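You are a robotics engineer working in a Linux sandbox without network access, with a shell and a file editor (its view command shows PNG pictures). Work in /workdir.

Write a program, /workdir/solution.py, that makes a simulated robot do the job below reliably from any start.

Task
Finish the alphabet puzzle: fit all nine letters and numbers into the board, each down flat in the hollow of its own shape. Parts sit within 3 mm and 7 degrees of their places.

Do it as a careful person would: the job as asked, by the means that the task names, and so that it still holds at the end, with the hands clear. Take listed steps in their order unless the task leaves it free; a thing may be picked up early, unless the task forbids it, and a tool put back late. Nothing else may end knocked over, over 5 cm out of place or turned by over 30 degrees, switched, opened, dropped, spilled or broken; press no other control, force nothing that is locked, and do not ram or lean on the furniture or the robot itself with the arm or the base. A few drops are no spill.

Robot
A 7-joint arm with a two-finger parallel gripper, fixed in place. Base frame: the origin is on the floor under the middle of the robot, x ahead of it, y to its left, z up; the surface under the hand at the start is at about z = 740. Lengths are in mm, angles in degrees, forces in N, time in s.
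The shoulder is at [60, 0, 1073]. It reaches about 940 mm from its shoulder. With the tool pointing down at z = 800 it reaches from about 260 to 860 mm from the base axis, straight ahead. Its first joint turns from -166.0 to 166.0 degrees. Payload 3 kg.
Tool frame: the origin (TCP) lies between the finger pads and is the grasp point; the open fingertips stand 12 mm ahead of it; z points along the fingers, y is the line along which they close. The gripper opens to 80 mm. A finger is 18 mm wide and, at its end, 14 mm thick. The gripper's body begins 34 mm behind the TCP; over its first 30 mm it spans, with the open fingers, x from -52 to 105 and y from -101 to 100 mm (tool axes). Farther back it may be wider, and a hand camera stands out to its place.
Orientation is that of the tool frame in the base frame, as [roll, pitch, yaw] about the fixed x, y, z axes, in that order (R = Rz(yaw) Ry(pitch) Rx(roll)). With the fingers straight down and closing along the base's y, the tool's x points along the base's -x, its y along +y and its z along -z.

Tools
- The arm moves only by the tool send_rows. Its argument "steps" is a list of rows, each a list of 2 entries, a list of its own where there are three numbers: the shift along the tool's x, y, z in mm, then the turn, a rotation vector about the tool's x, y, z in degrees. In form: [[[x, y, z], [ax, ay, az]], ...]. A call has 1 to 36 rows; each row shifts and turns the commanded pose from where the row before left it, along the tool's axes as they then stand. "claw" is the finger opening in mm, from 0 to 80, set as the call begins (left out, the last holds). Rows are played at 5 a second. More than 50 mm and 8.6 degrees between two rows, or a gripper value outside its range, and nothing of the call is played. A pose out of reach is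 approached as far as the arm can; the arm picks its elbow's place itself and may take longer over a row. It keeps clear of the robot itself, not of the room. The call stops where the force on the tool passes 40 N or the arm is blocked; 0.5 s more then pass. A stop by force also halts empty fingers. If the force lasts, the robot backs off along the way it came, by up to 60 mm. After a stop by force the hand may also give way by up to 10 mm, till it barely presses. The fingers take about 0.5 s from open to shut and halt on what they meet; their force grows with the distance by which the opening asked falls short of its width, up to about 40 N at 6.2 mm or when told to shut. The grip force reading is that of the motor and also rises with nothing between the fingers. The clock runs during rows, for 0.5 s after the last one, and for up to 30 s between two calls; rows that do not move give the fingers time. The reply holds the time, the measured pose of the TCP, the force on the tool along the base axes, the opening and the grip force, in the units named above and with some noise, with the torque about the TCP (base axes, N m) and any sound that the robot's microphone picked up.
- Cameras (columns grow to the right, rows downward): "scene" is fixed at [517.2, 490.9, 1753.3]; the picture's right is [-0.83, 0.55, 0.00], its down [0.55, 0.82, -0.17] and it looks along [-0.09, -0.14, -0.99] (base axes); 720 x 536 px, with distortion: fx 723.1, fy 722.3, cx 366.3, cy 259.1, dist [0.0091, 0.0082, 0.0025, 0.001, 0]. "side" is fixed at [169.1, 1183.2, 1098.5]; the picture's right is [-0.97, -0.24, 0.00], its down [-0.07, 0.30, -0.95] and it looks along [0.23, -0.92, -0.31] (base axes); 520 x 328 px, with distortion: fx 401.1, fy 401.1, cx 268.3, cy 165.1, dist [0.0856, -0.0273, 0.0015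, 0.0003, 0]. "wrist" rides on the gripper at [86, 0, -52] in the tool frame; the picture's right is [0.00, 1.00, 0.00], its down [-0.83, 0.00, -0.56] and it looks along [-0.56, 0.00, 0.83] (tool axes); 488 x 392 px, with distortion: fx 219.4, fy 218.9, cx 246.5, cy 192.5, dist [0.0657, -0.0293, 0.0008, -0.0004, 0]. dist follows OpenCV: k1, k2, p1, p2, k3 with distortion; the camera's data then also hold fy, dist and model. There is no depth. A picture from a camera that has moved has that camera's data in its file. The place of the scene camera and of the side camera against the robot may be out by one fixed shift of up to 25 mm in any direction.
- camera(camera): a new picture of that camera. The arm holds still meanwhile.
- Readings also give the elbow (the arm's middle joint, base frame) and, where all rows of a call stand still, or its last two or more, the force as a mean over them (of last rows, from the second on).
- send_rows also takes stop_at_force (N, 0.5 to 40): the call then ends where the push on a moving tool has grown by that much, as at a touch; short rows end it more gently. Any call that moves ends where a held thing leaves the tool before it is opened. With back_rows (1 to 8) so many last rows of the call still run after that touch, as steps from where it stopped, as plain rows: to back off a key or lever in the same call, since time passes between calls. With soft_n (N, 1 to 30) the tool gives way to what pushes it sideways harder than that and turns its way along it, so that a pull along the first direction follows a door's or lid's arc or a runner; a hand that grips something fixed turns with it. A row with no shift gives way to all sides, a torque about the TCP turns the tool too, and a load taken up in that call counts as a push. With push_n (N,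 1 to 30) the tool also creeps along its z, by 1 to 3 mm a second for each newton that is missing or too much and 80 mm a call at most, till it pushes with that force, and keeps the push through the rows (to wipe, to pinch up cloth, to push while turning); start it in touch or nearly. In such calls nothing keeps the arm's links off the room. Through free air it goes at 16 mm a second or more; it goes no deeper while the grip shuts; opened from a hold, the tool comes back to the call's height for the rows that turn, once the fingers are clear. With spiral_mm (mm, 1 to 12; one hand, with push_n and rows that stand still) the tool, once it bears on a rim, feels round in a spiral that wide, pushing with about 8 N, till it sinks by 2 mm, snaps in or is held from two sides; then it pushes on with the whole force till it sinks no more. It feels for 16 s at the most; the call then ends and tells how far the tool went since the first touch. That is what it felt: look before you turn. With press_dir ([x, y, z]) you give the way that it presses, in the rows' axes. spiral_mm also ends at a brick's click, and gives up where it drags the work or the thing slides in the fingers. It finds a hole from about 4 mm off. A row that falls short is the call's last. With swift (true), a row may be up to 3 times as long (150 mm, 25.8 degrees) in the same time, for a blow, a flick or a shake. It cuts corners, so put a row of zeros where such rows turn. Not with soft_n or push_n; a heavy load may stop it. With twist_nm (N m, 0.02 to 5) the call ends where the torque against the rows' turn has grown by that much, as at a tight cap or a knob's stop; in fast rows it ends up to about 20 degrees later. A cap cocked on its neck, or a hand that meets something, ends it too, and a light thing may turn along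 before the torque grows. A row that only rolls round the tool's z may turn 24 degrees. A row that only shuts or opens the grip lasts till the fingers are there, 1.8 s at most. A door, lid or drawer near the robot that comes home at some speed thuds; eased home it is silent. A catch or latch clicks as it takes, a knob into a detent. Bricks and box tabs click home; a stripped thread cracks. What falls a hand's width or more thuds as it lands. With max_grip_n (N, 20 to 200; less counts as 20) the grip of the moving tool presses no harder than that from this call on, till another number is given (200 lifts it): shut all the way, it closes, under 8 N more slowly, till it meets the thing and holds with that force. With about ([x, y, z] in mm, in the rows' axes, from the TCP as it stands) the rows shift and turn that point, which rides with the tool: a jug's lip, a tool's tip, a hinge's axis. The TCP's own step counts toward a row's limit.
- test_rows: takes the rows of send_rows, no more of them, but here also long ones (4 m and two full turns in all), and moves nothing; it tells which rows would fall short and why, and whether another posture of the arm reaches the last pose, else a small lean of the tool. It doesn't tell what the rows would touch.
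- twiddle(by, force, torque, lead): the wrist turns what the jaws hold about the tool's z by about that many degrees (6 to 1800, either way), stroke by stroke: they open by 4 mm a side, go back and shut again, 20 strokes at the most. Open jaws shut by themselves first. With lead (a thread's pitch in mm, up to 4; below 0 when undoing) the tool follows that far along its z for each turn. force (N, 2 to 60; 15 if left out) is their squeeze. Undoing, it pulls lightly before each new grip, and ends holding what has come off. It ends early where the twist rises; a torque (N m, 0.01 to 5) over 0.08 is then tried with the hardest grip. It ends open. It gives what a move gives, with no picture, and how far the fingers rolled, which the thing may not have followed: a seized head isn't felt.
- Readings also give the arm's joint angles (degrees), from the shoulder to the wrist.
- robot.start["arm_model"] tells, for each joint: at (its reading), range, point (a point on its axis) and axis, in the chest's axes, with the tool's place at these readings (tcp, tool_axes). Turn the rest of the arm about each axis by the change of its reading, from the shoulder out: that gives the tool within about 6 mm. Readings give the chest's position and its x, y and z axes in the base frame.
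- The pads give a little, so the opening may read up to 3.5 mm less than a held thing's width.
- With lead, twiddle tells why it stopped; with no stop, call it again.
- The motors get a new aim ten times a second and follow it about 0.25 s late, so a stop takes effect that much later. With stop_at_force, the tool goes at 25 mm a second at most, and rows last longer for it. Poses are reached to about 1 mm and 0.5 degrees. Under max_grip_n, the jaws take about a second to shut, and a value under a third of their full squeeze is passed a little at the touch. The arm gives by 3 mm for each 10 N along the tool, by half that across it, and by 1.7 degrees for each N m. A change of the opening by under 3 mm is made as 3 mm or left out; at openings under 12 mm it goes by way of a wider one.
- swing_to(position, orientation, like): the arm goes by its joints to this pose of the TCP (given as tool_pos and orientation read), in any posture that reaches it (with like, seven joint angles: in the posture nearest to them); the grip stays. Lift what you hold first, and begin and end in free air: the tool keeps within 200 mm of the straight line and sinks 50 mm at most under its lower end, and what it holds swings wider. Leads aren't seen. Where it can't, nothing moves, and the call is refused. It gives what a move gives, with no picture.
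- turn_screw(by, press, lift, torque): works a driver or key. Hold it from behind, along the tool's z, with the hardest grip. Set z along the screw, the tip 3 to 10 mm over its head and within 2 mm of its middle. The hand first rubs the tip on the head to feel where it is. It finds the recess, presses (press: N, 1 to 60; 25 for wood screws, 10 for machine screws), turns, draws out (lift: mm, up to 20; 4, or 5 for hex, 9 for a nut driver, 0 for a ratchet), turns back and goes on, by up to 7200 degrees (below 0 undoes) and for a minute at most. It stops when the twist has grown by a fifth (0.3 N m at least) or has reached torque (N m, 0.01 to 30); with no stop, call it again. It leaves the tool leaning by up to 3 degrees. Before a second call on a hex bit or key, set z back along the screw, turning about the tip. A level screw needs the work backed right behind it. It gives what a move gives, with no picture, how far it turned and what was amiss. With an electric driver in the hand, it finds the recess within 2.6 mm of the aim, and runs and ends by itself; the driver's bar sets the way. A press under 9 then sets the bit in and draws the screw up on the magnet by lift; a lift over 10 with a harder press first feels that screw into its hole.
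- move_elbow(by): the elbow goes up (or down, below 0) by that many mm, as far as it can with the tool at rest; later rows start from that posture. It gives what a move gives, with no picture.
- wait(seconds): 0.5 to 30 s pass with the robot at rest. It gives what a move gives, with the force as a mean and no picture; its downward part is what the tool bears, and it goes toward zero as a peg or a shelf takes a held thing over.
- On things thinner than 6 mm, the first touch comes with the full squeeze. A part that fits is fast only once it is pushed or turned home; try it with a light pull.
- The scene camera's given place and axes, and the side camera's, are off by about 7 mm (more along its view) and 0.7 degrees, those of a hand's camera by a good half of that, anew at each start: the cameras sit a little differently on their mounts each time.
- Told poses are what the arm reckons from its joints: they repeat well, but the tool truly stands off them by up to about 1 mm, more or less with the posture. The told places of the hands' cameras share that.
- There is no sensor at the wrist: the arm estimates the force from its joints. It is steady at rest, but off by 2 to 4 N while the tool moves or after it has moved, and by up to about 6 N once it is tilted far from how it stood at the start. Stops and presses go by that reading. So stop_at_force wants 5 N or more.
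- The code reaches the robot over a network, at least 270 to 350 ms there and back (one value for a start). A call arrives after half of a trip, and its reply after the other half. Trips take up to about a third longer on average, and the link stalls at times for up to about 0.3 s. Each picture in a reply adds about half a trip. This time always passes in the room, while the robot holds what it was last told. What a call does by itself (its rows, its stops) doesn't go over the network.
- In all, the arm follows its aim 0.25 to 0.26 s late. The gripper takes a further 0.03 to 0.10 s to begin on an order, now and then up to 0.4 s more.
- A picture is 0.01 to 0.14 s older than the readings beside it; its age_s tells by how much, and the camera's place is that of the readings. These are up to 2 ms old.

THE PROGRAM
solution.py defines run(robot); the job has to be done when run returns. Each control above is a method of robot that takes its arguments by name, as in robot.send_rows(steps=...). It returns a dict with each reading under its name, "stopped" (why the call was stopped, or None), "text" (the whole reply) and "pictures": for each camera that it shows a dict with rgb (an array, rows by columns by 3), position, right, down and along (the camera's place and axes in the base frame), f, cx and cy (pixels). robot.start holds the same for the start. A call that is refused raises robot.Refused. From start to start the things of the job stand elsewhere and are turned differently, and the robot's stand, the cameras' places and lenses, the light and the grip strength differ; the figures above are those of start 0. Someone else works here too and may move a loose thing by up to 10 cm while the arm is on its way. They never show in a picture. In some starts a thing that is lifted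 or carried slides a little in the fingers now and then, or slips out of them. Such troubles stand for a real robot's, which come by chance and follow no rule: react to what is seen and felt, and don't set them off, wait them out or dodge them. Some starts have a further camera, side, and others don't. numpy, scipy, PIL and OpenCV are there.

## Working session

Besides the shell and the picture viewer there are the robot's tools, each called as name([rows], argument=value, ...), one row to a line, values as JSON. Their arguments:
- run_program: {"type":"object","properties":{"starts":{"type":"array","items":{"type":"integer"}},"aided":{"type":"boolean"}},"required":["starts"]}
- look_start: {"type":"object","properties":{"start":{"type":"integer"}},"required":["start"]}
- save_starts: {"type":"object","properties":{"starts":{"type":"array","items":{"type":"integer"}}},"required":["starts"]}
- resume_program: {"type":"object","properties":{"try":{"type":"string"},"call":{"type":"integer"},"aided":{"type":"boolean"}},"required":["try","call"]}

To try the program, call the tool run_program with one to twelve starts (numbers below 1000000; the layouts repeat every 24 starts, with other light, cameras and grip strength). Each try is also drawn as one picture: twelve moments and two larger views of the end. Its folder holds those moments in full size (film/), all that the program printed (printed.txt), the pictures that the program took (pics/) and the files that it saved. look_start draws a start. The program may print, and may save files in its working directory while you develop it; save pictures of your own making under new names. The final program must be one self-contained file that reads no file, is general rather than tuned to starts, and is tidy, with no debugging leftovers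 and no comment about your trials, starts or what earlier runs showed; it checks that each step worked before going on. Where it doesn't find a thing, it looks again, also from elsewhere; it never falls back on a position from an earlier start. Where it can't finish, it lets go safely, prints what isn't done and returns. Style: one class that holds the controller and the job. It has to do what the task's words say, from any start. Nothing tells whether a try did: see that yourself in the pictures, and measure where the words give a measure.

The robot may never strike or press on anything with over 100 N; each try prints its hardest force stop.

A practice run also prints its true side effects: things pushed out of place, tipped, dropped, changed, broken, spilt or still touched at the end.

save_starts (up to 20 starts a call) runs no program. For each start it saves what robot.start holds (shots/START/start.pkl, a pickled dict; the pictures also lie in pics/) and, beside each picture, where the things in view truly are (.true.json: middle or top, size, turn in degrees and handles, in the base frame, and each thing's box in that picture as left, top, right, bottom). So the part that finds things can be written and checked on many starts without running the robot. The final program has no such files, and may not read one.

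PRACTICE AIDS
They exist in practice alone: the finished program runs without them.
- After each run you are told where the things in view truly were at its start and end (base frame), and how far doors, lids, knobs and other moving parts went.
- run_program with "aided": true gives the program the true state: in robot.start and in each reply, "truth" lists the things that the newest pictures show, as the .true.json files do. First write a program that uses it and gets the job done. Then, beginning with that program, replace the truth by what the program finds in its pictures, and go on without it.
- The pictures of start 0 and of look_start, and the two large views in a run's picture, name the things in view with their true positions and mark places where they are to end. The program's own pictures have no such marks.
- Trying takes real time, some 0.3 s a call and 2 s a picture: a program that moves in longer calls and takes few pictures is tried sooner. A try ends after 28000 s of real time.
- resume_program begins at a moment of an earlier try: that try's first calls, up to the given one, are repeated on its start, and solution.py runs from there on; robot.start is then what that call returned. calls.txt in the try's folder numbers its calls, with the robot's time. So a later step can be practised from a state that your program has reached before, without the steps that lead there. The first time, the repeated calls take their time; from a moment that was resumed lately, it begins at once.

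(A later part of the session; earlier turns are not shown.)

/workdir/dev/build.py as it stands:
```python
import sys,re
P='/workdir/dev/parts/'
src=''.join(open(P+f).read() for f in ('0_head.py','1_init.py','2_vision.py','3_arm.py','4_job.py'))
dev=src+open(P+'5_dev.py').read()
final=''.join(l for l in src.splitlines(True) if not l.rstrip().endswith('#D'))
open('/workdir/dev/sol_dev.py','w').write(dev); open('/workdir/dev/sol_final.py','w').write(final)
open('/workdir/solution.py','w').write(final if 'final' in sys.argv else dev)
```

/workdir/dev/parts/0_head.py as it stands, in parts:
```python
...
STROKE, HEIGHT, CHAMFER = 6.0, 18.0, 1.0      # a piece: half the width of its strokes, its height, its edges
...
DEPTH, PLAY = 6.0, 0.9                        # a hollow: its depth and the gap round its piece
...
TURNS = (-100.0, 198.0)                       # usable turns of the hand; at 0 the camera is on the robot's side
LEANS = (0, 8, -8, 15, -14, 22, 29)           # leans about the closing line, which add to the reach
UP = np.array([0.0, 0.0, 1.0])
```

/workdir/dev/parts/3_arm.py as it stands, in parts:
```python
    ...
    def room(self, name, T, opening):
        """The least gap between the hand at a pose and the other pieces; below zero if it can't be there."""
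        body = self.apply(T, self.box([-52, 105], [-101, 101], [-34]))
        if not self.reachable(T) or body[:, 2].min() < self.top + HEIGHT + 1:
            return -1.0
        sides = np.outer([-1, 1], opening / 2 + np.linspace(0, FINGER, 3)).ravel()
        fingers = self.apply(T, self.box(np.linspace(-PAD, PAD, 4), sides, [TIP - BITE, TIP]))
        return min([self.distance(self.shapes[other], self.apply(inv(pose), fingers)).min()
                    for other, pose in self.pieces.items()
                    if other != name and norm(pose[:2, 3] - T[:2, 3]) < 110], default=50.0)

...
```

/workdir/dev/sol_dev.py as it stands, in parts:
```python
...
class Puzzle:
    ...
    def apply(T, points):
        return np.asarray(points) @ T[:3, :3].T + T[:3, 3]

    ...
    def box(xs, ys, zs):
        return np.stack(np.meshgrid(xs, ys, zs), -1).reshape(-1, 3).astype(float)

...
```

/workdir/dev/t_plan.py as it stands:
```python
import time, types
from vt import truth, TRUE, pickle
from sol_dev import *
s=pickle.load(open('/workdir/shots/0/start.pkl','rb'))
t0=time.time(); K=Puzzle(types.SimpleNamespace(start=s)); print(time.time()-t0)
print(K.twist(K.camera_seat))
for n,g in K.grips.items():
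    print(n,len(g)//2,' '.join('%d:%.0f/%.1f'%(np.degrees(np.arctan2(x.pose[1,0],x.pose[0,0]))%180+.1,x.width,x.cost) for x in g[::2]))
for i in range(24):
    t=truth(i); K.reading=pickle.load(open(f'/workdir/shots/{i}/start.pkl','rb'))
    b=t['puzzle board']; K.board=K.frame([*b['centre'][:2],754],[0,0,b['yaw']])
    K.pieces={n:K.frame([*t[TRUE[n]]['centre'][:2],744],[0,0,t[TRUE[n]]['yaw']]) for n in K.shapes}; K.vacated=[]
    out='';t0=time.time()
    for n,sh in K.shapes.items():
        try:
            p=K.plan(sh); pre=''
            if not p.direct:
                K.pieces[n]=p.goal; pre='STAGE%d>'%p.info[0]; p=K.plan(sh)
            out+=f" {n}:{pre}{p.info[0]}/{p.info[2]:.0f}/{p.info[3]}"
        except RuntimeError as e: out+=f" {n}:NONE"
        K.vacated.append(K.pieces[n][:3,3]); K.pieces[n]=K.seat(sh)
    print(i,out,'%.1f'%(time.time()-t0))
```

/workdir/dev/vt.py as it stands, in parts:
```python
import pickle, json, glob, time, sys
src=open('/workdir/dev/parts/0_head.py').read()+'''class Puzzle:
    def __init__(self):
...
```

View /tmp/a.png

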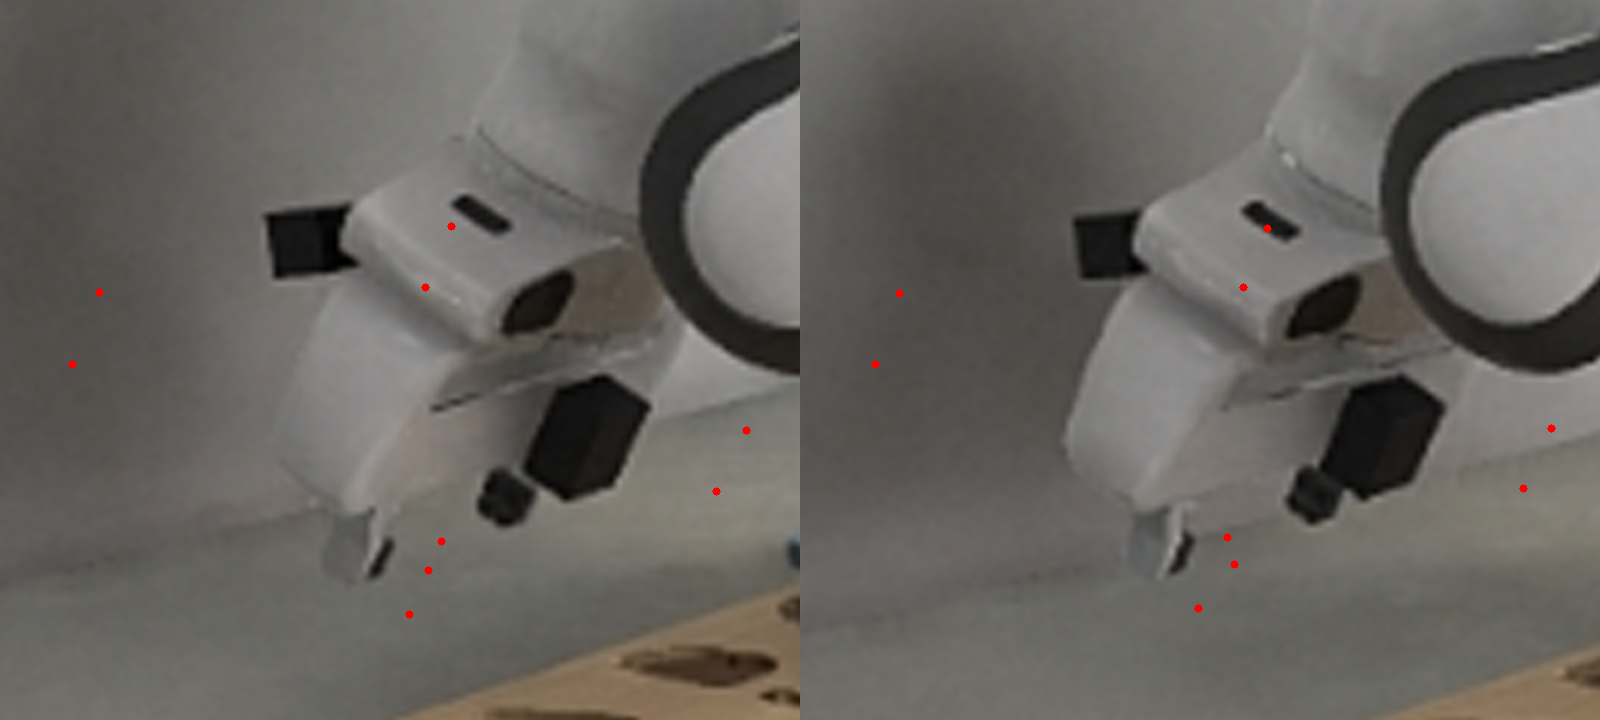

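View /tmp/b.png

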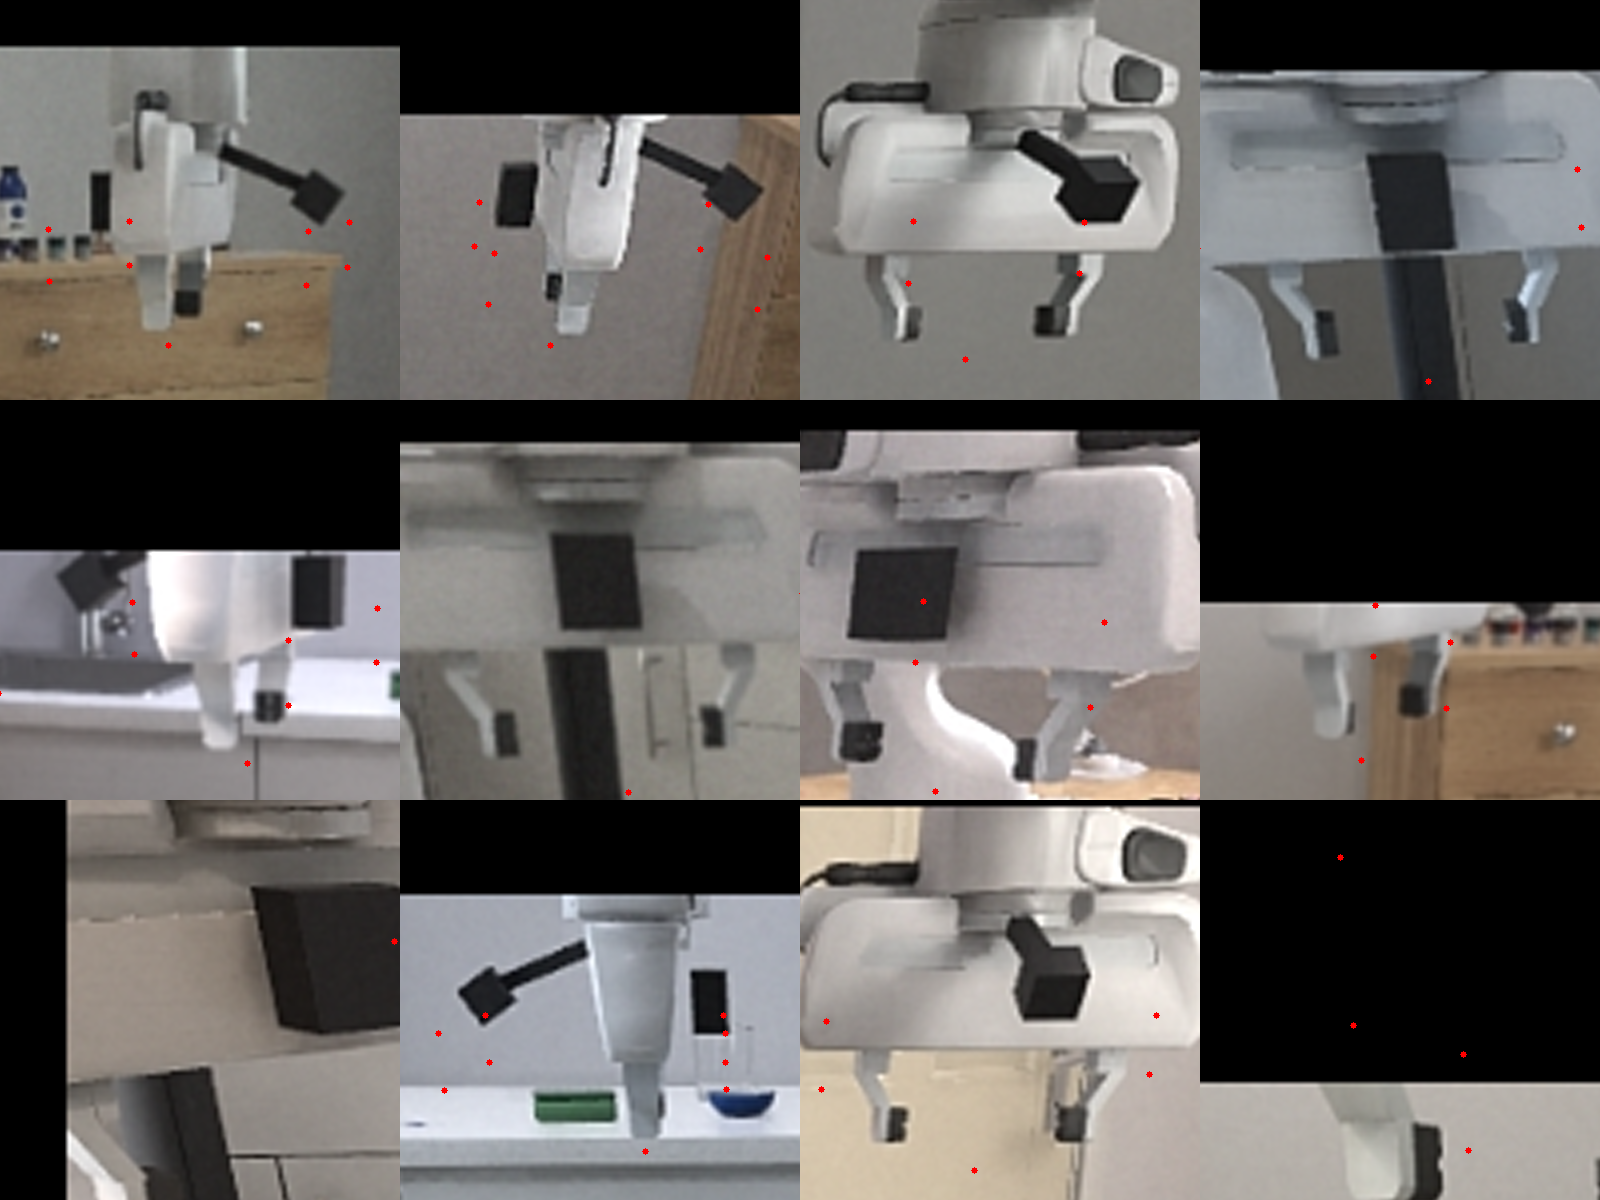

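```bash
cd /workdir/dev; python - <<'EOF'
s=open('parts/3_arm.py').read()
s=s.replace('''body = self.apply(T, self.box([-52, 105], [-101, 101], [-34]))''','''body = self.apply(T, np.r_[self.box([-28, 28], [-101, 101], [-34]), self.box([-52, 105], [-25, 25], [-48])])''')
s=s.replace("self.top + HEIGHT + 1:","self.top + HEIGHT - DEPTH + 4:")
open('parts/3_arm.py','w').write(s)
s=open('parts/0_head.py').read()
s=s.replace("(0, 8, -8, 15, -14, 22, 29)   ","(0, 8, -8, 15, -15, 22, 29, 36)")
open('parts/0_head.py','w').write(s)
EOF
python build.py; python t_plan.py | tail -24 | sed 's/ b:.* 3:/ 3:/'
```

```text
0  3:0/27/1.6 C:0/8/2.2 0.2
1  3:0/11/1.7 C:0/8/0.5 0.2
2  3:0/27/1.6 C:8/15/4.5 0.2
3  3:0/11/2.1 C:0/14/2.0 0.2
4  3:0/27/1.6 C:0/8/1.7 0.2
5  3:-8/27/4.9 C:22/6/11.3 0.3
6  3:0/27/1.6 C:-8/8/4.1 0.2
7  3:0/27/2.0 C:8/15/4.9 0.2
8  3:0/28/2.0 C:-15/12/5.3 0.2
9  3:0/27/1.6 C:0/8/0.9 0.2
10  3:0/27/2.9 C:22/9/8.6 0.3
11  3:-8/27/4.6 C:29/3/13.0 0.3
12  3:0/11/1.8 C:0/8/0.6 0.2
13  3:0/26/2.0 C:-8/13/4.1 0.2
14  3:0/11/1.7 C:0/8/0.5 0.2
15  3:0/11/1.8 C:0/14/1.0 0.2
16  3:8/8/5.4 C:-8/13/2.3 0.2
17  3:0/27/2.0 C:8/15/4.9 0.2
18  3:0/27/1.7 C:0/8/0.6 0.2
19  3:-8/27/4.6 C:29/3/13.5 0.3
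20  3:0/27/2.1 C:-15/12/5.0 0.2
21  3:0/11/1.9 C:-8/13/4.1 0.2
22  3:-8/27/5.7 C:36/10/11.9 0.3
23  3:0/27/2.0 C:0/14/0.4 0.2
```

run_program(starts=[0], aided=true)

```text
start 0: the program ran to its end; ended at 511 s after 298 calls; force stops 0; side effects: none; picture: runs/007_start0/film.png
truly, at the start (base frame, mm): puzzle board middle [455.0, 445.0, 747.0], turned -43.0 degrees; pink capital letter middle [672.0, 351.0, 753.0], turned -76.0 degrees; yellow capital letter middle [270.0, 565.0, 753.0], turned -25.0 degrees; green capital letter middle [318.0, 742.0, 753.0], turned 95.0 degrees; red small letter middle [672.0, 211.0, 753.0], turned 24.0 degrees; orange small letter middle [204.0, 631.0, 753.0], turned -95.0 degrees; blue small letter middle [604.0, 272.0, 753.0], turned -151.0 degrees; purple number middle [294.0, 655.0, 753.0], turned 30.0 degrees; blue number middle [742.0, 290.0, 753.0], turned -16.0 degrees; red number middle [383.0, 678.0, 753.0], turned -65.0 degrees; puzzle tray middle [678.0, 288.0, 746.0], turned -41.0 degrees
truly, at the end (base frame, mm): puzzle board middle [455.0, 445.0, 747.0], turned -43.0 degrees; pink capital letter middle [439.0, 555.0, 757.0], turned -43.0 degrees; yellow capital letter middle [502.0, 497.0, 757.0], turned -43.0 degrees; green capital letter middle [565.0, 439.0, 757.0], turned -43.0 degrees; red small letter middle [392.0, 503.0, 757.0], turned -43.0 degrees; orange small letter middle [455.0, 445.0, 757.0], turned -42.0 degrees; blue small letter middle [517.0, 388.0, 757.0], turned -43.0 degrees; purple number middle [346.0, 452.0, 757.0], turned -42.0 degrees; blue number middle [409.0, 395.0, 757.0], turned -42.0 degrees; red number middle [472.0, 337.0, 757.0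], turned -42.0 degrees; puzzle tray middle [293.0, 654.0, 746.0], turned -45.0 degrees; puzzle tray middle [678.0, 288.0, 746.0], turned -41.0 degrees
19] 0.90 gap 0.46 37.6
    board at hover [ 0.37  0.05 -0.13  0.    0.   -0.01] 0.91
    settle [-0.28  0.13 -0.04  0.07 -0.03  0.19]
    INSERT 0 [ 0.28 -0.26 -0.37 -0.13 -0.03  0.19] [-1.8, 0.6, 5.1]
    [pic 271]
    hold change [ 0.02 -0.24  0.14  0.06 -0.23 -0.28] 0.91 gap 0.42 37.6
    [pic 274]
    seated? b [ 0.16  0.46 -0.48 -1.04  1.6   0.56] 0.89 gap 1.52
  piece c 2 t 466.0 [74.7, 34.6, -24.6, 119.3, 29.2, 28.2, -19.6]
    [pic 276]
    locate False ['0.84'] [605.23 274.2  743.67   0.     0.   -56.31]
    locate True ['0.84'] [605.24 274.2  743.66   0.     0.   -56.31]
    plan True (0, array([-50., -50.]), np.float64(8.5), np.float64(0.0), np.float64(40.7), array([ 2.57, -0.28]), array([532., 521.]))
    [pic 278]
    two views [ 0.14 -0.1   0.08 -0.   -0.    0.02] 0.87
    at grasp [-0.02 -0.36  0.54  0.1  -0.3  -0.2 ]
    closed 39.5 40.6652219995821 40.2
    [pic 281]
    in hand [ 0.59  0.57  0.03  0.09 -0.02  0.19] 0.95 free [-0.21 -0.09  0.16  0.07  0.33  0.07] 0.96
    [pic 284]
    hold change [ 0.28  0.11 -0.19  0.18 -0.24  0.34] 0.91 gap 0.49 39.5
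    board change [ 0.19  0.51 -0.08 -0.    0.   -0.03] 0.99
    [pic 287]
    hold change [ 0.09  0.02 -0.08  0.2  -0.11  0.19] 0.72 gap 0.22 39.5
    board at hover [ 0.12 -0.17  0.06 -0.   -0.    0.17] 1.00
    settle [-0.33 -0.25  0.67 -0.23  0.16 -0.19]
    settle [ 0.14 -0.31  0.48  0.22  0.21 -0.19]
    stopped: stopped in row 13: the force on the tool changed by as much as was asked; the commanded pose now lies on the row's line, as far along as the tool got [518.7, 386.2, 768.9] [-1.6, -0.5, -1.1] 39.6
    INSERT 0 [ 0.65  0.34 -0.63  0.35 -0.18  0.31] [-1.6, -0.5, -1.1]
    [pic 290]
    hold change [-0.01 -0.12  0.04  0.69  1.08  1.68] 0.85 gap 1.01 39.6
    [pic 293]
    seated? c [ 0.03  0.06 -0.44  0.41  0.54  0.56] 0.92 gap 0.79
    [pic 295]
    [pic 297]
    seated? B [-0.47 -0.39 -0.15 -0.46  2.47  0.58] 0.91 gap 1.21
    seated? c [-0.42 -0.85 -0.15 -1.01  0.75 -1.61] 0.94 gap 1.55
    seated? b [ 0.26 -0.9   0.01  0.55 -0.78  0.2 ] 0.87 gap 1.24
    seated? 3 [-0.29  0.11 -0.72  0.4  -0.12  0.35] 0.92 gap 0.94
    seated? 2 [-0.37 -0.14 -0.29 -0.   -1.36 -0.02] 0.93 gap 1.11
    seated? 1 [ 0.1  -0.03 -0.01  0.95 -0.4   0.15] 0.88 gap 0.65
    seated? C [-0.04  0.36 -0.23 -0.52 -0.08 -0.28] 0.89 gap 0.73
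    seated? a [-0.11  0.03 -0.13  2.03  1.23  0.75] 0.92 gap 1.34
    seated? A [-0.3  -0.36 -0.84 -1.18  1.05 -0.77] 0.95 gap 1.49
All nine pieces lie in their hollows.
```

```bash
cd /workdir; grep -v '^    \[pic' runs/007_start0/printed.txt | sed 's/np.float64//g; s/array//g; s/the force on the tool changed by as much as was asked; the commanded pose now lies on the row.s line, as far along as the tool got//' | cut -c1-190
```

```text
    board [453.87 447.41 753.23  -0.13   0.36 -42.04] 0.89
    board [457.05 446.48 755.66  -0.54  -1.51 -42.2 ] 0.42
    board [454.48 447.52 753.48  -0.19   0.32 -42.05] 0.95
    board [456.   443.74 753.6    0.09  -0.31 -42.06] 0.83
    board [452.77 444.25 753.3   -0.36  -0.1  -42.07] 0.80
    stopped: stopped in row 13:  [462.2, 390.1, 766.5] [-0.1, -0.1, -0.2] 0.0
  calibration [ 0.16 -1.21 -1.29 -0.21 -0.66  0.49  0.88  2.62  0.   -0.02 -0.   -0.76] top 754.2 mad 0.13
  piece b 1 t 34.7 [14.9, 32.4, 27.5, 123.1, -29.5, 30.8, -79.7]
    locate False ['0.74'] [203.86 630.65 744.23  -0.    -0.   -95.25]
    locate True ['0.74'] [203.86 630.65 744.22  -0.    -0.   -95.25]
    plan True (0, ([ 97., 179.]), 50.0, (-0.6), (39.0), ([-0., -8.]), ([567., 509.]))
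    two views [-0.09 -0.28 -0.29  0.    0.    0.21] 0.66
    locate False ['0.75'] [203.95 630.88 744.14  -0.    -0.   -95.27]
    locate True ['0.75', '0.76'] [203.94 630.88 744.14  -0.    -0.   -95.27]
    plan True (0, ([ 97., 179.]), 50.0, (-0.6), (39.0), ([-0., -8.]), ([567., 509.]))
    two views [-0.15 -0.53 -0.05 -0.    0.   -0.05] 0.67
    locate False ['0.79'] [203.93 630.96 744.27  -0.    -0.   -95.26]
    locate True ['0.79'] [203.93 630.96 744.28  -0.    -0.   -95.26]
    plan True (0, ([ 97., 179.]), 50.0, (-0.6), (39.0), ([-0., -8.]), ([567., 509.]))
    two views [-0.07 -0.22 -0.13  0.    0.    0.08] 0.75
    at grasp [-0.1  -0.52  0.45  0.   -0.1   0.22]
    closed 38.0 38.99416576940813 40.3
    in hand [-0.95 -0.16 -0.01  0.04 -0.1  -0.67] 0.93 free [ 0.03 -0.13 -0.1  -0.12 -0.19  0.13] 0.93
    hold change [ 0.09 -0.03  0.04 -0.14 -0.2   0.2 ] 0.60 gap 0.23 38.0
    board change [ 0.47 -0.1   0.02 -0.02  0.01  0.01] 0.87
    hold change [ 0.08  0.38  0.34 -0.06  0.14  0.06] 0.60 gap 0.58 38.0
    board at hover [-0.32 -0.15 -0.18 -0.02  0.   -0.  ] 0.80
    settle [ 0.53  0.8   0.15  0.02 -0.07  0.15]
    settle [-0.22 -0.24 -0.15  0.02 -0.07 -0.35]
    settle [-0.22 -0.16 -0.45  0.02 -0.07  0.15]
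    stopped: stopped in row 8:  [448.7, 439.8, 774.1] [-0.4, 0.5, 0.9] 38.0
    INSERT 0 [-0.07 -0.03  4.55  0.02 -0.07  0.15] [-0.4, 0.5, 0.9]
    hold change [ 0.09  0.45  0.47 -0.16  0.26  0.1 ] 0.63 gap 0.81 38.0
    board at hover [-0.39 -0.13 -0.01 -0.02  0.   -0.06] 0.79
    settle [-0.36 -0.27  0.23 -0.08  0.23 -0.15]
    settle [ 0.56 -0.24  0.03 -0.08  0.23 -0.15]
    settle [-0.42  0.7  -0.35  0.02 -0.27  0.35]
    settle [ 0.5  -0.02  0.13 -0.08  0.23 -0.15]
    settle [-0.02  0.04  0.25  0.02 -0.27 -0.15]
    stopped: stopped in row 9:  [448.5, 439.8, 773.6] [0.1, 0.2, 1.1] 38.0
    INSERT 1 [-0.14 -0.06  4.1   0.32 -0.17 -0.15] [0.1, 0.2, 1.1]
    hold change [0.15 0.47 0.53 0.19 0.06 0.35] 0.63 gap 0.79 38.0
    board at hover [-0.39 -0.23  0.03 -0.01 -0.   -0.01] 0.82
    settle [-0.54 -0.27  0.   -0.28  0.32  0.35]
    settle [-0.14 -0.24  0.52 -0.18 -0.17 -0.15]
    stopped: stopped in row 7:  [449.2, 439.3, 773.0] [-0.2, 0.7, 0.5] 38.0
    INSERT 2 [ 0.72  0.05  3.5   0.32 -0.17 -0.15] [-0.2, 0.7, 0.5]
    hold change [0.11 0.46 0.5  0.46 0.07 0.35] 0.65 gap 0.83 38.0
    board at hover [-0.51 -0.26  0.18 -0.01  0.   -0.02] 0.81
    settle [-0.5  -0.48 -0.1  -0.28  0.23 -0.15]
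    settle [-0.04  0.65  0.4   0.32 -0.17  0.35]
    settle [ 0.14 -0.54 -0.18 -0.18 -0.17 -0.15]
    settle [ 0.01  0.13 -0.3  -0.28  0.23 -0.15]
    stopped: stopped in row 9:  [449.1, 439.8, 773.8] [-0.5, 0.3, 2.1] 38.0
    INSERT 3 [ 0.12  0.31  4.28  0.22  0.33 -0.15] [-0.5, 0.3, 2.1]
b: it did not go into its hollow
    hold change [-0.11 -0.02 -0.12  0.93 -0.11  0.39] 0.91 gap 0.72 38.0
    stopped: stopped in row 7:  [201.4, 622.9, 765.4] [-1.0, -0.7, 0.2] 38.0
  piece a 1 t 114.2 [35.5, 52.8, 46.2, 102.4, -50.6, 48.4, -149.7]
    straighten [35.5, 52.8, 46.2, 102.4, -50.6, 48.4, -149.7] [74.3, 19.3, 3.1, 115.6, -1.4, 45.2, -148.8]
    locate False ['0.83'] [671.14 211.63 743.41   0.    -0.    23.17]
    locate True ['0.84', '0.40', '0.39', '0.31', '0.35', '0.23', '0.26', '0.18'] [671.14 211.63 743.42   0.    -0.    23.18]
    plan True (0, ([94., -9.]), (38.9), (-1.2), (39.0), ([ 0.02, -0.  ]), ([568., 524.]))
    two views [ 0.22 -0.27  0.96 -2.06 -0.98 -0.32] 0.74
    at grasp [-0.03  0.45 -0.15  0.02  0.04 -0.26]
    closed 38.0 38.95784500574473 39.9
    in hand [-0.37  0.66 -0.33  1.19  1.17  0.57] 0.94 free [-0.03  0.23 -0.16  0.24 -0.16 -0.26] 0.92
    hold change [ 0.06  0.23 -0.2   0.73  0.05  0.3 ] 0.99 gap 0.58 38.0
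    board change [-1.   -0.59  0.03  0.01 -0.04 -0.02] 0.97
    hold change [-0.04 -0.18  0.14  0.65  0.01  0.02] 0.99 gap 0.53 38.0
    board at hover [ 0.3   0.3  -0.09  0.02 -0.02 -0.04] 0.92
    settle [-0.05  0.08  0.42  0.09  0.08  0.12]
    INSERT 0 [-0.3   0.56 -0.27 -0.51  0.09  0.12] [-0.2, -1.6, 4.6]
    hold change [ 0.08  0.16 -0.07  0.12 -0.12  1.13] 0.86 gap 0.68 38.0
    seated? a [-0.05  0.7  -0.22  0.39  0.39 -0.04] 0.97 gap 0.83
  piece c 1 t 151.1 [88.5, 40.6, -32.3, 111.6, 32.4, 39.0, -10.9]
    locate False ['0.80'] [ 603.59  273.11  743.81    0.     -0.   -151.88]
    locate True ['0.80', '0.65', '0.65', '0.59', '0.40', '0.64'] [ 603.59  273.11  743.8     0.     -0.   -151.87]
    plan True (0, ([-8., 88.]), 50.0, (0.3), (41.0), ([ 3.04, -0.  ]), ([527., 520.]))
    two views [-0.04 -0.    0.07  0.   -0.   -0.03] 0.85
    at grasp [ 0.19 -0.14  0.07 -0.2  -0.    0.3 ]
    closed 39.9 40.959527187011446 39.9
    in hand [-0.87 -1.06 -0.08  0.09 -0.11  0.19] 0.93 free [-0.79  0.18 -0.52  0.83  0.72 -0.49] 0.94
    hold change [-0.21  0.04 -0.08 -0.1   0.2  -0.03] 0.81 gap 0.26 39.9
    board change [ 0.13  0.81  0.04 -0.02 -0.01 -0.04] 0.89
    hold change [-0.11 -0.04 -0.1   0.14  0.07  0.01] 0.71 gap 0.20 39.9
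    board at hover [ 0.49  0.19  0.28 -0.02  0.01  0.04] 0.89
    settle [-0.63  0.29 -0.39 -0.09 -0.08 -0.1 ]
    settle [-0.62  0.57  0.91 -0.09 -0.08 -0.1 ]
    settle [ 0.21 -0.93 -0.48  0.16  0.19 -0.01]
    settle [ 0.26  0.2   0.02  0.16  0.19 -0.01]
    stopped: stopped in row 9:  [520.2, 386.5, 774.6] [-1.0, 1.2, 0.1] 39.9
    INSERT 0 [-0.07  0.07  4.53  0.18  0.28 -0.01] [-1.0, 1.2, 0.1]
    hold change [-0.   -0.09  0.01  0.54 -0.1  -0.12] 0.75 gap 0.35 39.9
    board at hover [ 0.52  0.11  0.22 -0.02  0.01  0.03] 0.88
    settle [ 0.35  0.76 -0.41 -0.24 -0.36 -0.01]
    settle [-0.54 -0.39  0.61  0.03  0.01  0.1 ]
    settle [ 0.82  0.06 -0.59  0.03  0.01  0.1 ]
    settle [-0.17  0.09  0.31  0.03  0.01  0.1 ]
    stopped: stopped in row 9:  [520.0, 386.7, 774.2] [-1.3, 0.4, 0.0] 39.9
    INSERT 1 [-0.24  0.02  4.11  0.03  0.01  0.1 ] [-1.3, 0.4, 0.0]
    hold change [-0.19 -0.02 -0.07  0.52  0.29 -0.11] 0.75 gap 0.38 39.9
    board at hover [ 0.57  0.17  0.11 -0.03  0.01  0.04] 0.87
    settle [-0.32 -0.01 -0.09  0.03  0.01 -0.4 ]
    settle [-0.24  0.02  0.31  0.03  0.01  0.1 ]
    stopped: stopped in row 9:  [520.2, 386.6, 774.5] [-2.4, 1.8, 1.4] 39.9
    INSERT 2 [-0.03  0.05  4.42 -0.07  0.02  0.1 ] [-2.4, 1.8, 1.4]
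    hold change [-0.19 -0.04 -0.03  0.43  0.53 -0.26] 0.75 gap 0.41 39.9
    board at hover [ 0.6   0.48  0.09 -0.02  0.01  0.03] 0.89
    settle [ 0.04  0.01 -0.39  0.03  0.01  0.1 ]
    stopped: stopped in row 8:  [520.1, 386.4, 774.2] [-2.1, 2.1, 1.7] 39.9
    INSERT 3 [ 0.04 -0.13  4.11  0.03  0.01  0.1 ] [-2.1, 2.1, 1.7]
c: it did not go into its hollow
    hold change [ 0.4  -0.01  0.48 -0.29  0.1   0.26] 1.00 gap 0.79 39.9
    stopped: stopped in row 10:  [606.9, 271.0, 765.5] [-2.4, -0.5, -0.6] 39.9
  piece B 1 t 214.6 [45.5, 37.4, -19.0, 112.0, 21.0, 34.2, -101.5]
    locate False ['0.77'] [268.71 565.31 743.59   0.3    2.23 -24.96]
    locate True ['0.68', '0.78', '0.29', '0.24'] [268.74 565.27 743.63   0.06   2.05 -24.84]
    plan True (0, ([85., 88.]), (22.8), (-1.2), (54.0), ([-7.,  0.]), ([526., 585.]))
    two views [ 0.17  0.17  0.79  0.39 -2.   -0.62] 0.71
    at grasp [-0.97 -0.25  0.51 -0.2   0.   -0.16]
    closed 52.9 54.0 39.9
    in hand [ 0.03  0.54 -0.   -0.13 -0.22 -0.12] 0.97 free [ 0.46  0.05  0.38 -0.41 -0.83  0.58] 0.97
    hold change [-0.64  0.08 -0.42  0.38  0.6  -0.41] 0.99 gap 1.08 52.9
    board change [-0.19 -0.57  0.35  0.    0.01  0.05] 0.94
    hold change [ 0.12  0.1   0.06  0.23  0.08 -0.16] 0.97 gap 0.31 52.9
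    board at hover [ 0.02  0.37 -0.18 -0.01  0.02 -0.12] 0.82
    settle [ 0.03  0.61  0.14 -0.07  0.12 -0.15]
    settle [ 0.4  -0.21 -0.08  0.04 -0.38  0.35]
    settle [-0.01 -0.38  0.34 -0.07  0.12 -0.15]
    settle [-0.01 -0.24 -0.26 -0.07  0.12 -0.15]
    stopped: stopped in row 8:  [495.8, 502.7, 774.5] [-1.2, 0.5, 1.6] 52.9
    INSERT 0 [-0.28 -0.    4.24  0.13  0.12 -0.05] [-1.2, 0.5, 1.6]
    hold change [ 0.1   0.09  0.05  0.21  0.14 -0.15] 0.98 gap 0.29 52.9
    board at hover [-0.08  0.31 -0.38 -0.    0.02 -0.1 ] 0.86
    settle [ 0.43 -0.05 -0.63  0.13 -0.08  0.25]
    settle [-0.19  0.47  0.47  0.13 -0.08  0.25]
    settle [-0.13  0.18  0.07  0.13 -0.08 -0.25]
    INSERT 1 [-0.22 -0.43 -0.6   0.03 -0.28 -0.35] [-1.4, 0.9, 2.7]
    hold change [ 0.49  0.12  0.52  0.14 -1.18  0.17] 0.96 gap 1.07 52.9
    seated? B [-1.28  0.78 -0.53 -0.32 -0.16  0.59] 0.95 gap 1.97
  piece 2 1 t 257.1 [59.3, 43.0, -11.3, 98.7, 12.9, 39.8, -96.1]
    locate False ['0.84'] [741.37 290.48 744.04   0.     0.   -16.72]
    locate True ['0.84'] [741.38 290.48 744.04   0.     0.   -16.71]
    plan True (0, ([140.,  89.]), 50.0, (-1.3), (54.0), ([ 0., -0.]), ([660., 449.]))
    two views [ 0.04  0.16  0.08  0.   -0.    0.01] 0.87
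    at grasp [-0.2  -0.13 -0.08  0.1   0.1  -0.01]
    closed 53.0 53.99018465617218 39.7
    in hand [-0.34  0.35 -0.11  0.01 -0.28 -0.24] 0.91 free [-0.44  0.02 -0.34  0.14  0.21 -0.25] 0.92
    hold change [ 0.1  -0.05  0.12  0.2  -0.34 -0.18] 0.71 gap 0.34 53.0
    board change [ 0.84 -0.01 -0.32  0.    0.    0.04] 0.97
    hold change [ 0.11  0.04  0.06  0.05 -0.1  -0.08] 0.79 gap 0.17 53.0
    board at hover [-0.26  0.36 -0.15  0.   -0.01 -0.12] 0.82
    settle [ 0.19 -0.68 -0.23  0.07  0.1  -0.04]
    settle [ 0.01  0.1   0.07  0.07  0.1  -0.04]
    stopped: stopped in row 8:  [408.4, 395.9, 775.0] [-0.6, 0.1, -0.2] 53.0
    INSERT 0 [-0.6   0.26  4.78 -0.33 -0.5  -0.04] [-0.6, 0.1, -0.2]
    hold change [ 0.18  0.01  0.13 -0.03 -0.14  0.05] 0.81 gap 0.28 53.0
    board at hover [-0.3   0.37 -0.12  0.01 -0.   -0.13] 0.84
    settle [ 0.22  0.16 -0.43  0.07  0.1  -0.04]
    stopped: stopped in row 11:  [408.5, 395.1, 769.9] [-0.4, 0.6, 1.9] 53.0
    INSERT 1 [-0.21 -0.1  -0.33  0.07  0.1  -0.04] [-0.4, 0.6, 1.9]
    hold change [ 1.19  0.06  0.67 -0.29 -0.27  0.39] 0.90 gap 1.64 53.0
    seated? 2 [-0.64  1.3  -0.36  0.08  0.24  0.  ] 0.95 gap 1.52
  piece A 1 t 292.4 [60.5, 25.9, -10.8, 130.8, 12.4, 24.5, -97.9]
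    locate False ['0.92'] [672.07 351.56 744.32   0.     0.   -76.65]
    plan True (0, ([139., 148.]), (18.0), (-0.4), (45.1), ([  3.21, -13.47]), ([612., 578.]))
    two views [-0.07 -0.01 -0.06  0.    0.    0.06] 0.82
    at grasp [ 0.   -0.02 -0.34  0.3   0.1  -0.18]
    closed 44.0 45.14548370875786 40.3
    in hand [-0.79  0.49 -0.07  0.08  0.1  -0.34] 0.97 free [-0.15 -0.33 -0.33 -0.48 -0.05  0.25] 0.97
    hold change [ 0.08  0.1   0.12  0.38  0.04 -0.19] 0.96 gap 0.36 44.0
    board change [-0.49 -0.32  0.27 -0.    0.   -0.06] 0.86
    hold change [ 0.17  0.15  0.14  0.02 -0.29 -0.17] 0.98 gap 0.33 44.0
    board at hover [-0.18  0.4  -0.09  0.    0.01 -0.15] 0.94
    settle [-0.06  0.15  0.31 -0.13  0.04 -0.13]
    INSERT 0 [ 0.38  0.34 -0.26  0.03 -0.36 -0.13] [0.3, -0.6, 1.7]
    hold change [ 0.32  0.4   0.39  0.47 -0.06 -0.49] 0.92 gap 0.91 44.0
    seated? A [-0.73  0.77 -0.64 -0.3  -0.12 -0.52] 0.81 gap 1.56
  piece 1 1 t 320.6 [53.3, 41.1, 2.6, 101.3, -3.2, 37.8, -146.3]
    locate False ['0.87'] [294.04 654.92 744.02  -0.     0.    29.62]
    plan True (0, ([139.,  79.]), (5.3), (0.1), (54.0), ([ 0., -0.]), ([616., 457.]))
    two views [ 0.01  0.1   0.1   0.    0.   -0.05] 0.84
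    at grasp [-0.5   0.29 -0.08 -0.    0.1   0.17]
    closed 52.8 53.99412707198711 39.7
    in hand [-0.36  0.25 -0.06 -0.   -0.04 -0.02] 0.65 free [-0.3   0.03 -0.24  0.48 -0.04 -0.42] 0.65
    hold change [ 0.07 -0.08  0.07 -0.12  0.19 -0.24] 0.72 gap 0.25 52.8
    board change [ 0.43 -0.41 -0.25  0.   -0.   -0.06] 0.93
    hold change [-0.09 -0.12 -0.04 -0.03  0.62 -0.05] 0.77 gap 0.28 52.8
    board at hover [-0.02  0.41 -0.19 -0.    0.    0.13] 0.94
    settle [-0.6  -0.    0.09 -0.24  0.26 -0.02]
    settle [ 0.39 -0.23 -0.21  0.36 -0.14 -0.02]
    settle [ 0.3   0.01 -0.11 -0.14 -0.24 -0.02]
    stopped: stopped in row 7:  [345.5, 453.2, 774.6] [-1.6, 0.6, -0.3] 52.8
    INSERT 0 [-0.25  0.17  4.09 -0.14 -0.24 -0.02] [-1.6, 0.6, -0.3]
    hold change [ 0.01 -0.15  0.04 -0.14  0.42  0.17] 0.81 gap 0.35 52.8
    board at hover [-0.04  0.51 -0.11 -0.    0.    0.08] 0.95
    settle [ 0.06  0.51  0.09 -0.14  0.26 -0.02]
    settle [ 0.19 -0.55  0.08  0.26  0.36 -0.02]
    settle [-0.19 -0.04 -0.21 -0.14 -0.24 -0.02]
    INSERT 1 [ 0.3  -0.09 -0.71 -0.04 -0.24 -0.02] [-0.3, -0.6, 2.9]
    hold change [ 1.21  0.04  0.7  -0.39 -0.3   0.2 ] 0.96 gap 1.62 52.6
    seated? 1 [-0.46  1.2  -0.48  0.05 -0.26 -0.15] 0.96 gap 1.49
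  piece 3 1 t 359.5 [68.4, 26.8, -9.6, 129.2, 10.0, 24.8, -86.5]
    locate False ['0.76'] [381.95 679.06 743.95   0.     0.   -65.1 ]
    locate True ['0.75'] [381.95 679.07 743.92  -0.     0.   -65.11]
    plan True (0, ([ 56., 104.]), (58.9), (0.0), (53.9), ([-1.  , -0.02]), ([672., 452.]))
    two views [-0.11  0.01  0.06  0.   -0.   -0.2 ] 0.82
    at grasp [-1.18  0.55 -0.12  0.1  -0.1  -0.21]
    closed 53.0 53.924166426983014 39.9
    in hand [-0.07 -0.68 -0.07  0.02 -0.16 -0.24] 0.92 free [-0.24 -0.04 -0.19 -0.15  0.12  0.21] 0.92
    hold change [-2.34 -0.05 -0.38  0.2  -1.24 -1.54] 0.92 gap 3.49 53.0
    board change [ 0.19  1.24 -0.03  0.01  0.01  0.01] 0.95
    hold change [ 0.3  -0.02  0.16  0.05  0.01  0.07] 0.98 gap 0.36 53.0
    board at hover [-0.22  0.4  -0.17 -0.    0.01  0.14] 0.95
    settle [ 0.09  0.08  0.17  0.15  0.39 -0.06]
    stopped: stopped in row 8:  [472.9, 337.3, 775.5] [-2.0, -1.1, 0.2] 53.0
    INSERT 0 [ 0.12  0.78  4.67  0.15  0.39 -0.06] [-2.0, -1.1, 0.2]
    hold change [ 0.37 -0.    0.2   0.1  -0.15 -0.01] 0.98 gap 0.46 53.0
    board at hover [-0.08  0.63  0.05 -0.    0.01  0.13] 0.93
    settle [-0.45  0.01  0.07 -0.27 -0.17  0.45]
    settle [-0.09 -0.66  0.07  0.22 -0.1  -0.06]
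    settle [ 0.76  0.46 -0.03 -0.28 -0.17 -0.05]
    settle [-0.37 -0.51  0.17  0.22 -0.1  -0.06]
    settle [-0.04  0.36 -0.83  0.15  0.39 -0.06]
    INSERT 1 [ 0.29  0.49 -0.33 -0.06 -0.24 -0.05] [0.5, 1.0, 2.1]
    hold change [ 1.01  0.12  0.48  0.23  0.14 -0.14] 0.95 gap 1.28 53.0
    seated? 3 [-0.78  1.4  -0.14 -0.05 -0.07  0.37] 0.95 gap 1.78
  piece C 1 t 399.1 [48.9, 26.4, -8.8, 129.3, 11.9, 25.6, -114.4]
    locate False ['0.95'] [317.63 742.51 744.1    0.     0.    94.69]
    plan True (0, ([168.,  60.]), (36.4), (2.0), (52.5), ([0.26, 2.06]), ([705., 590.]))
    two views [ 0.17  0.08  0.43  0.   -0.   -0.09] 0.80
    at grasp [ 0.02  0.14 -0.17 -0.    0.1   0.  ]
    closed 51.1 52.525323851004686 40.0
    in hand [-0.02  0.35 -0.15 -0.1  -0.37 -0.06] 0.80 free [-0.5   0.39 -0.45  0.45  0.21 -0.22] 0.83
    hold change [-0.46  0.35 -0.35  0.31  0.52 -0.05] 0.95 gap 0.86 51.1
    board change [-1.59  0.4   0.01 -0.    0.01 -0.  ] 0.85
    hold change [-0.11 -0.   -0.08  0.21  0.1  -0.16] 0.90 gap 0.26 51.1
    board at hover [ 0.7   0.12  0.23 -0.01  0.01  0.01] 0.89
    settle [ 0.32 -0.44  0.38  0.07  0.03 -0.1 ]
    settle [ 0.09  0.25 -0.62  0.02 -0.06 -0.1 ]
    stopped: stopped in row 9:  [566.0, 440.7, 775.3] [-2.6, -1.0, 0.1] 51.3
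    INSERT 0 [-0.29  0.02  4.98 -0.07  0.   -0.1 ] [-2.6, -1.0, 0.1]
    hold change [ 0.12 -0.1  -0.05 -0.2  -0.44 -0.01] 0.91 gap 0.29 51.3
    board at hover [ 0.73  0.17  0.33 -0.01  0.01 -0.01] 0.92
    settle [ 0.21 -0.02 -0.82  0.07  0.03  0.4 ]
    INSERT 1 [ 0.33 -0.02 -0.02  0.07  0.03 -0.1 ] [-2.7, -0.4, 2.7]
    hold change [ 0.7  -0.5   0.22 -0.61 -0.45  0.15] 0.98 gap 1.07 51.1
    seated? C [-0.13  1.26 -0.34  0.06  0.19 -0.29] 0.95 gap 1.40
  piece b 2 t 436.3 [55.4, 44.3, -15.9, 97.4, 17.8, 40.6, -71.0]
    locate False ['0.89'] [202.69 632.58 743.07   0.     0.   -14.45]
    plan True (0, ([-2., -2.]), (27.9), (-1.3), (39.0), ([-0., -8.]), ([562., 509.]))
    two views [ 0.25  0.03  0.84 -0.   -0.    0.1 ] 0.80
    at grasp [ 0.54  0.13  0.61 -0.   -0.   -0.05]
    closed 38.0 38.99416576940813 39.8
    in hand [-0.89  0.52 -0.    0.01  0.05 -0.31] 0.98 free [-0.02  0.03 -0.02  0.01  0.13  0.05] 0.99
    hold change [ 0.07 -1.58 -4.15 -3.39 -0.02 -0.48] 0.98 gap 5.96 37.6
    board change [ 0.55 -0.26 -0.06 -0.01 -0.01  0.08] 0.94
    hold change [ 0.17 -0.26  0.19 -0.09 -0.02  0.19] 0.90 gap 0.46 37.6
    board at hover [ 0.37  0.05 -0.13  0.    0.   -0.01] 0.91
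    settle [-0.28  0.13 -0.04  0.07 -0.03  0.19]
    INSERT 0 [ 0.28 -0.26 -0.37 -0.13 -0.03  0.19] [-1.8, 0.6, 5.1]
    hold change [ 0.02 -0.24  0.14  0.06 -0.23 -0.28] 0.91 gap 0.42 37.6
    seated? b [ 0.16  0.46 -0.48 -1.04  1.6   0.56] 0.89 gap 1.52
  piece c 2 t 466.0 [74.7, 34.6, -24.6, 119.3, 29.2, 28.2, -19.6]
    locate False ['0.84'] [605.23 274.2  743.67   0.     0.   -56.31]
    locate True ['0.84'] [605.24 274.2  743.66   0.     0.   -56.31]
    plan True (0, ([-50., -50.]), (8.5), (0.0), (40.7), ([ 2.57, -0.28]), ([532., 521.]))
    two views [ 0.14 -0.1   0.08 -0.   -0.    0.02] 0.87
    at grasp [-0.02 -0.36  0.54  0.1  -0.3  -0.2 ]
    closed 39.5 40.6652219995821 40.2
    in hand [ 0.59  0.57  0.03  0.09 -0.02  0.19] 0.95 free [-0.21 -0.09  0.16  0.07  0.33  0.07] 0.96
    hold change [ 0.28  0.11 -0.19  0.18 -0.24  0.34] 0.91 gap 0.49 39.5
    board change [ 0.19  0.51 -0.08 -0.    0.   -0.03] 0.99
    hold change [ 0.09  0.02 -0.08  0.2  -0.11  0.19] 0.72 gap 0.22 39.5
    board at hover [ 0.12 -0.17  0.06 -0.   -0.    0.17] 1.00
    settle [-0.33 -0.25  0.67 -0.23  0.16 -0.19]
    settle [ 0.14 -0.31  0.48  0.22  0.21 -0.19]
    stopped: stopped in row 13:  [518.7, 386.2, 768.9] [-1.6, -0.5, -1.1] 39.6
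    INSERT 0 [ 0.65  0.34 -0.63  0.35 -0.18  0.31] [-1.6, -0.5, -1.1]
    hold change [-0.01 -0.12  0.04  0.69  1.08  1.68] 0.85 gap 1.01 39.6
    seated? c [ 0.03  0.06 -0.44  0.41  0.54  0.56] 0.92 gap 0.79
    seated? B [-0.47 -0.39 -0.15 -0.46  2.47  0.58] 0.91 gap 1.21
    seated? c [-0.42 -0.85 -0.15 -1.01  0.75 -1.61] 0.94 gap 1.55
    seated? b [ 0.26 -0.9   0.01  0.55 -0.78  0.2 ] 0.87 gap 1.24
    seated? 3 [-0.29  0.11 -0.72  0.4  -0.12  0.35] 0.92 gap 0.94
    seated? 2 [-0.37 -0.14 -0.29 -0.   -1.36 -0.02] 0.93 gap 1.11
    seated? 1 [ 0.1  -0.03 -0.01  0.95 -0.4   0.15] 0.88 gap 0.65
    seated? C [-0.04  0.36 -0.23 -0.52 -0.08 -0.28] 0.89 gap 0.73
    seated? a [-0.11  0.03 -0.13  2.03  1.23  0.75] 0.92 gap 1.34
    seated? A [-0.3  -0.36 -0.84 -1.18  1.05 -0.77] 0.95 gap 1.49
All nine pieces lie in their hollows.
```

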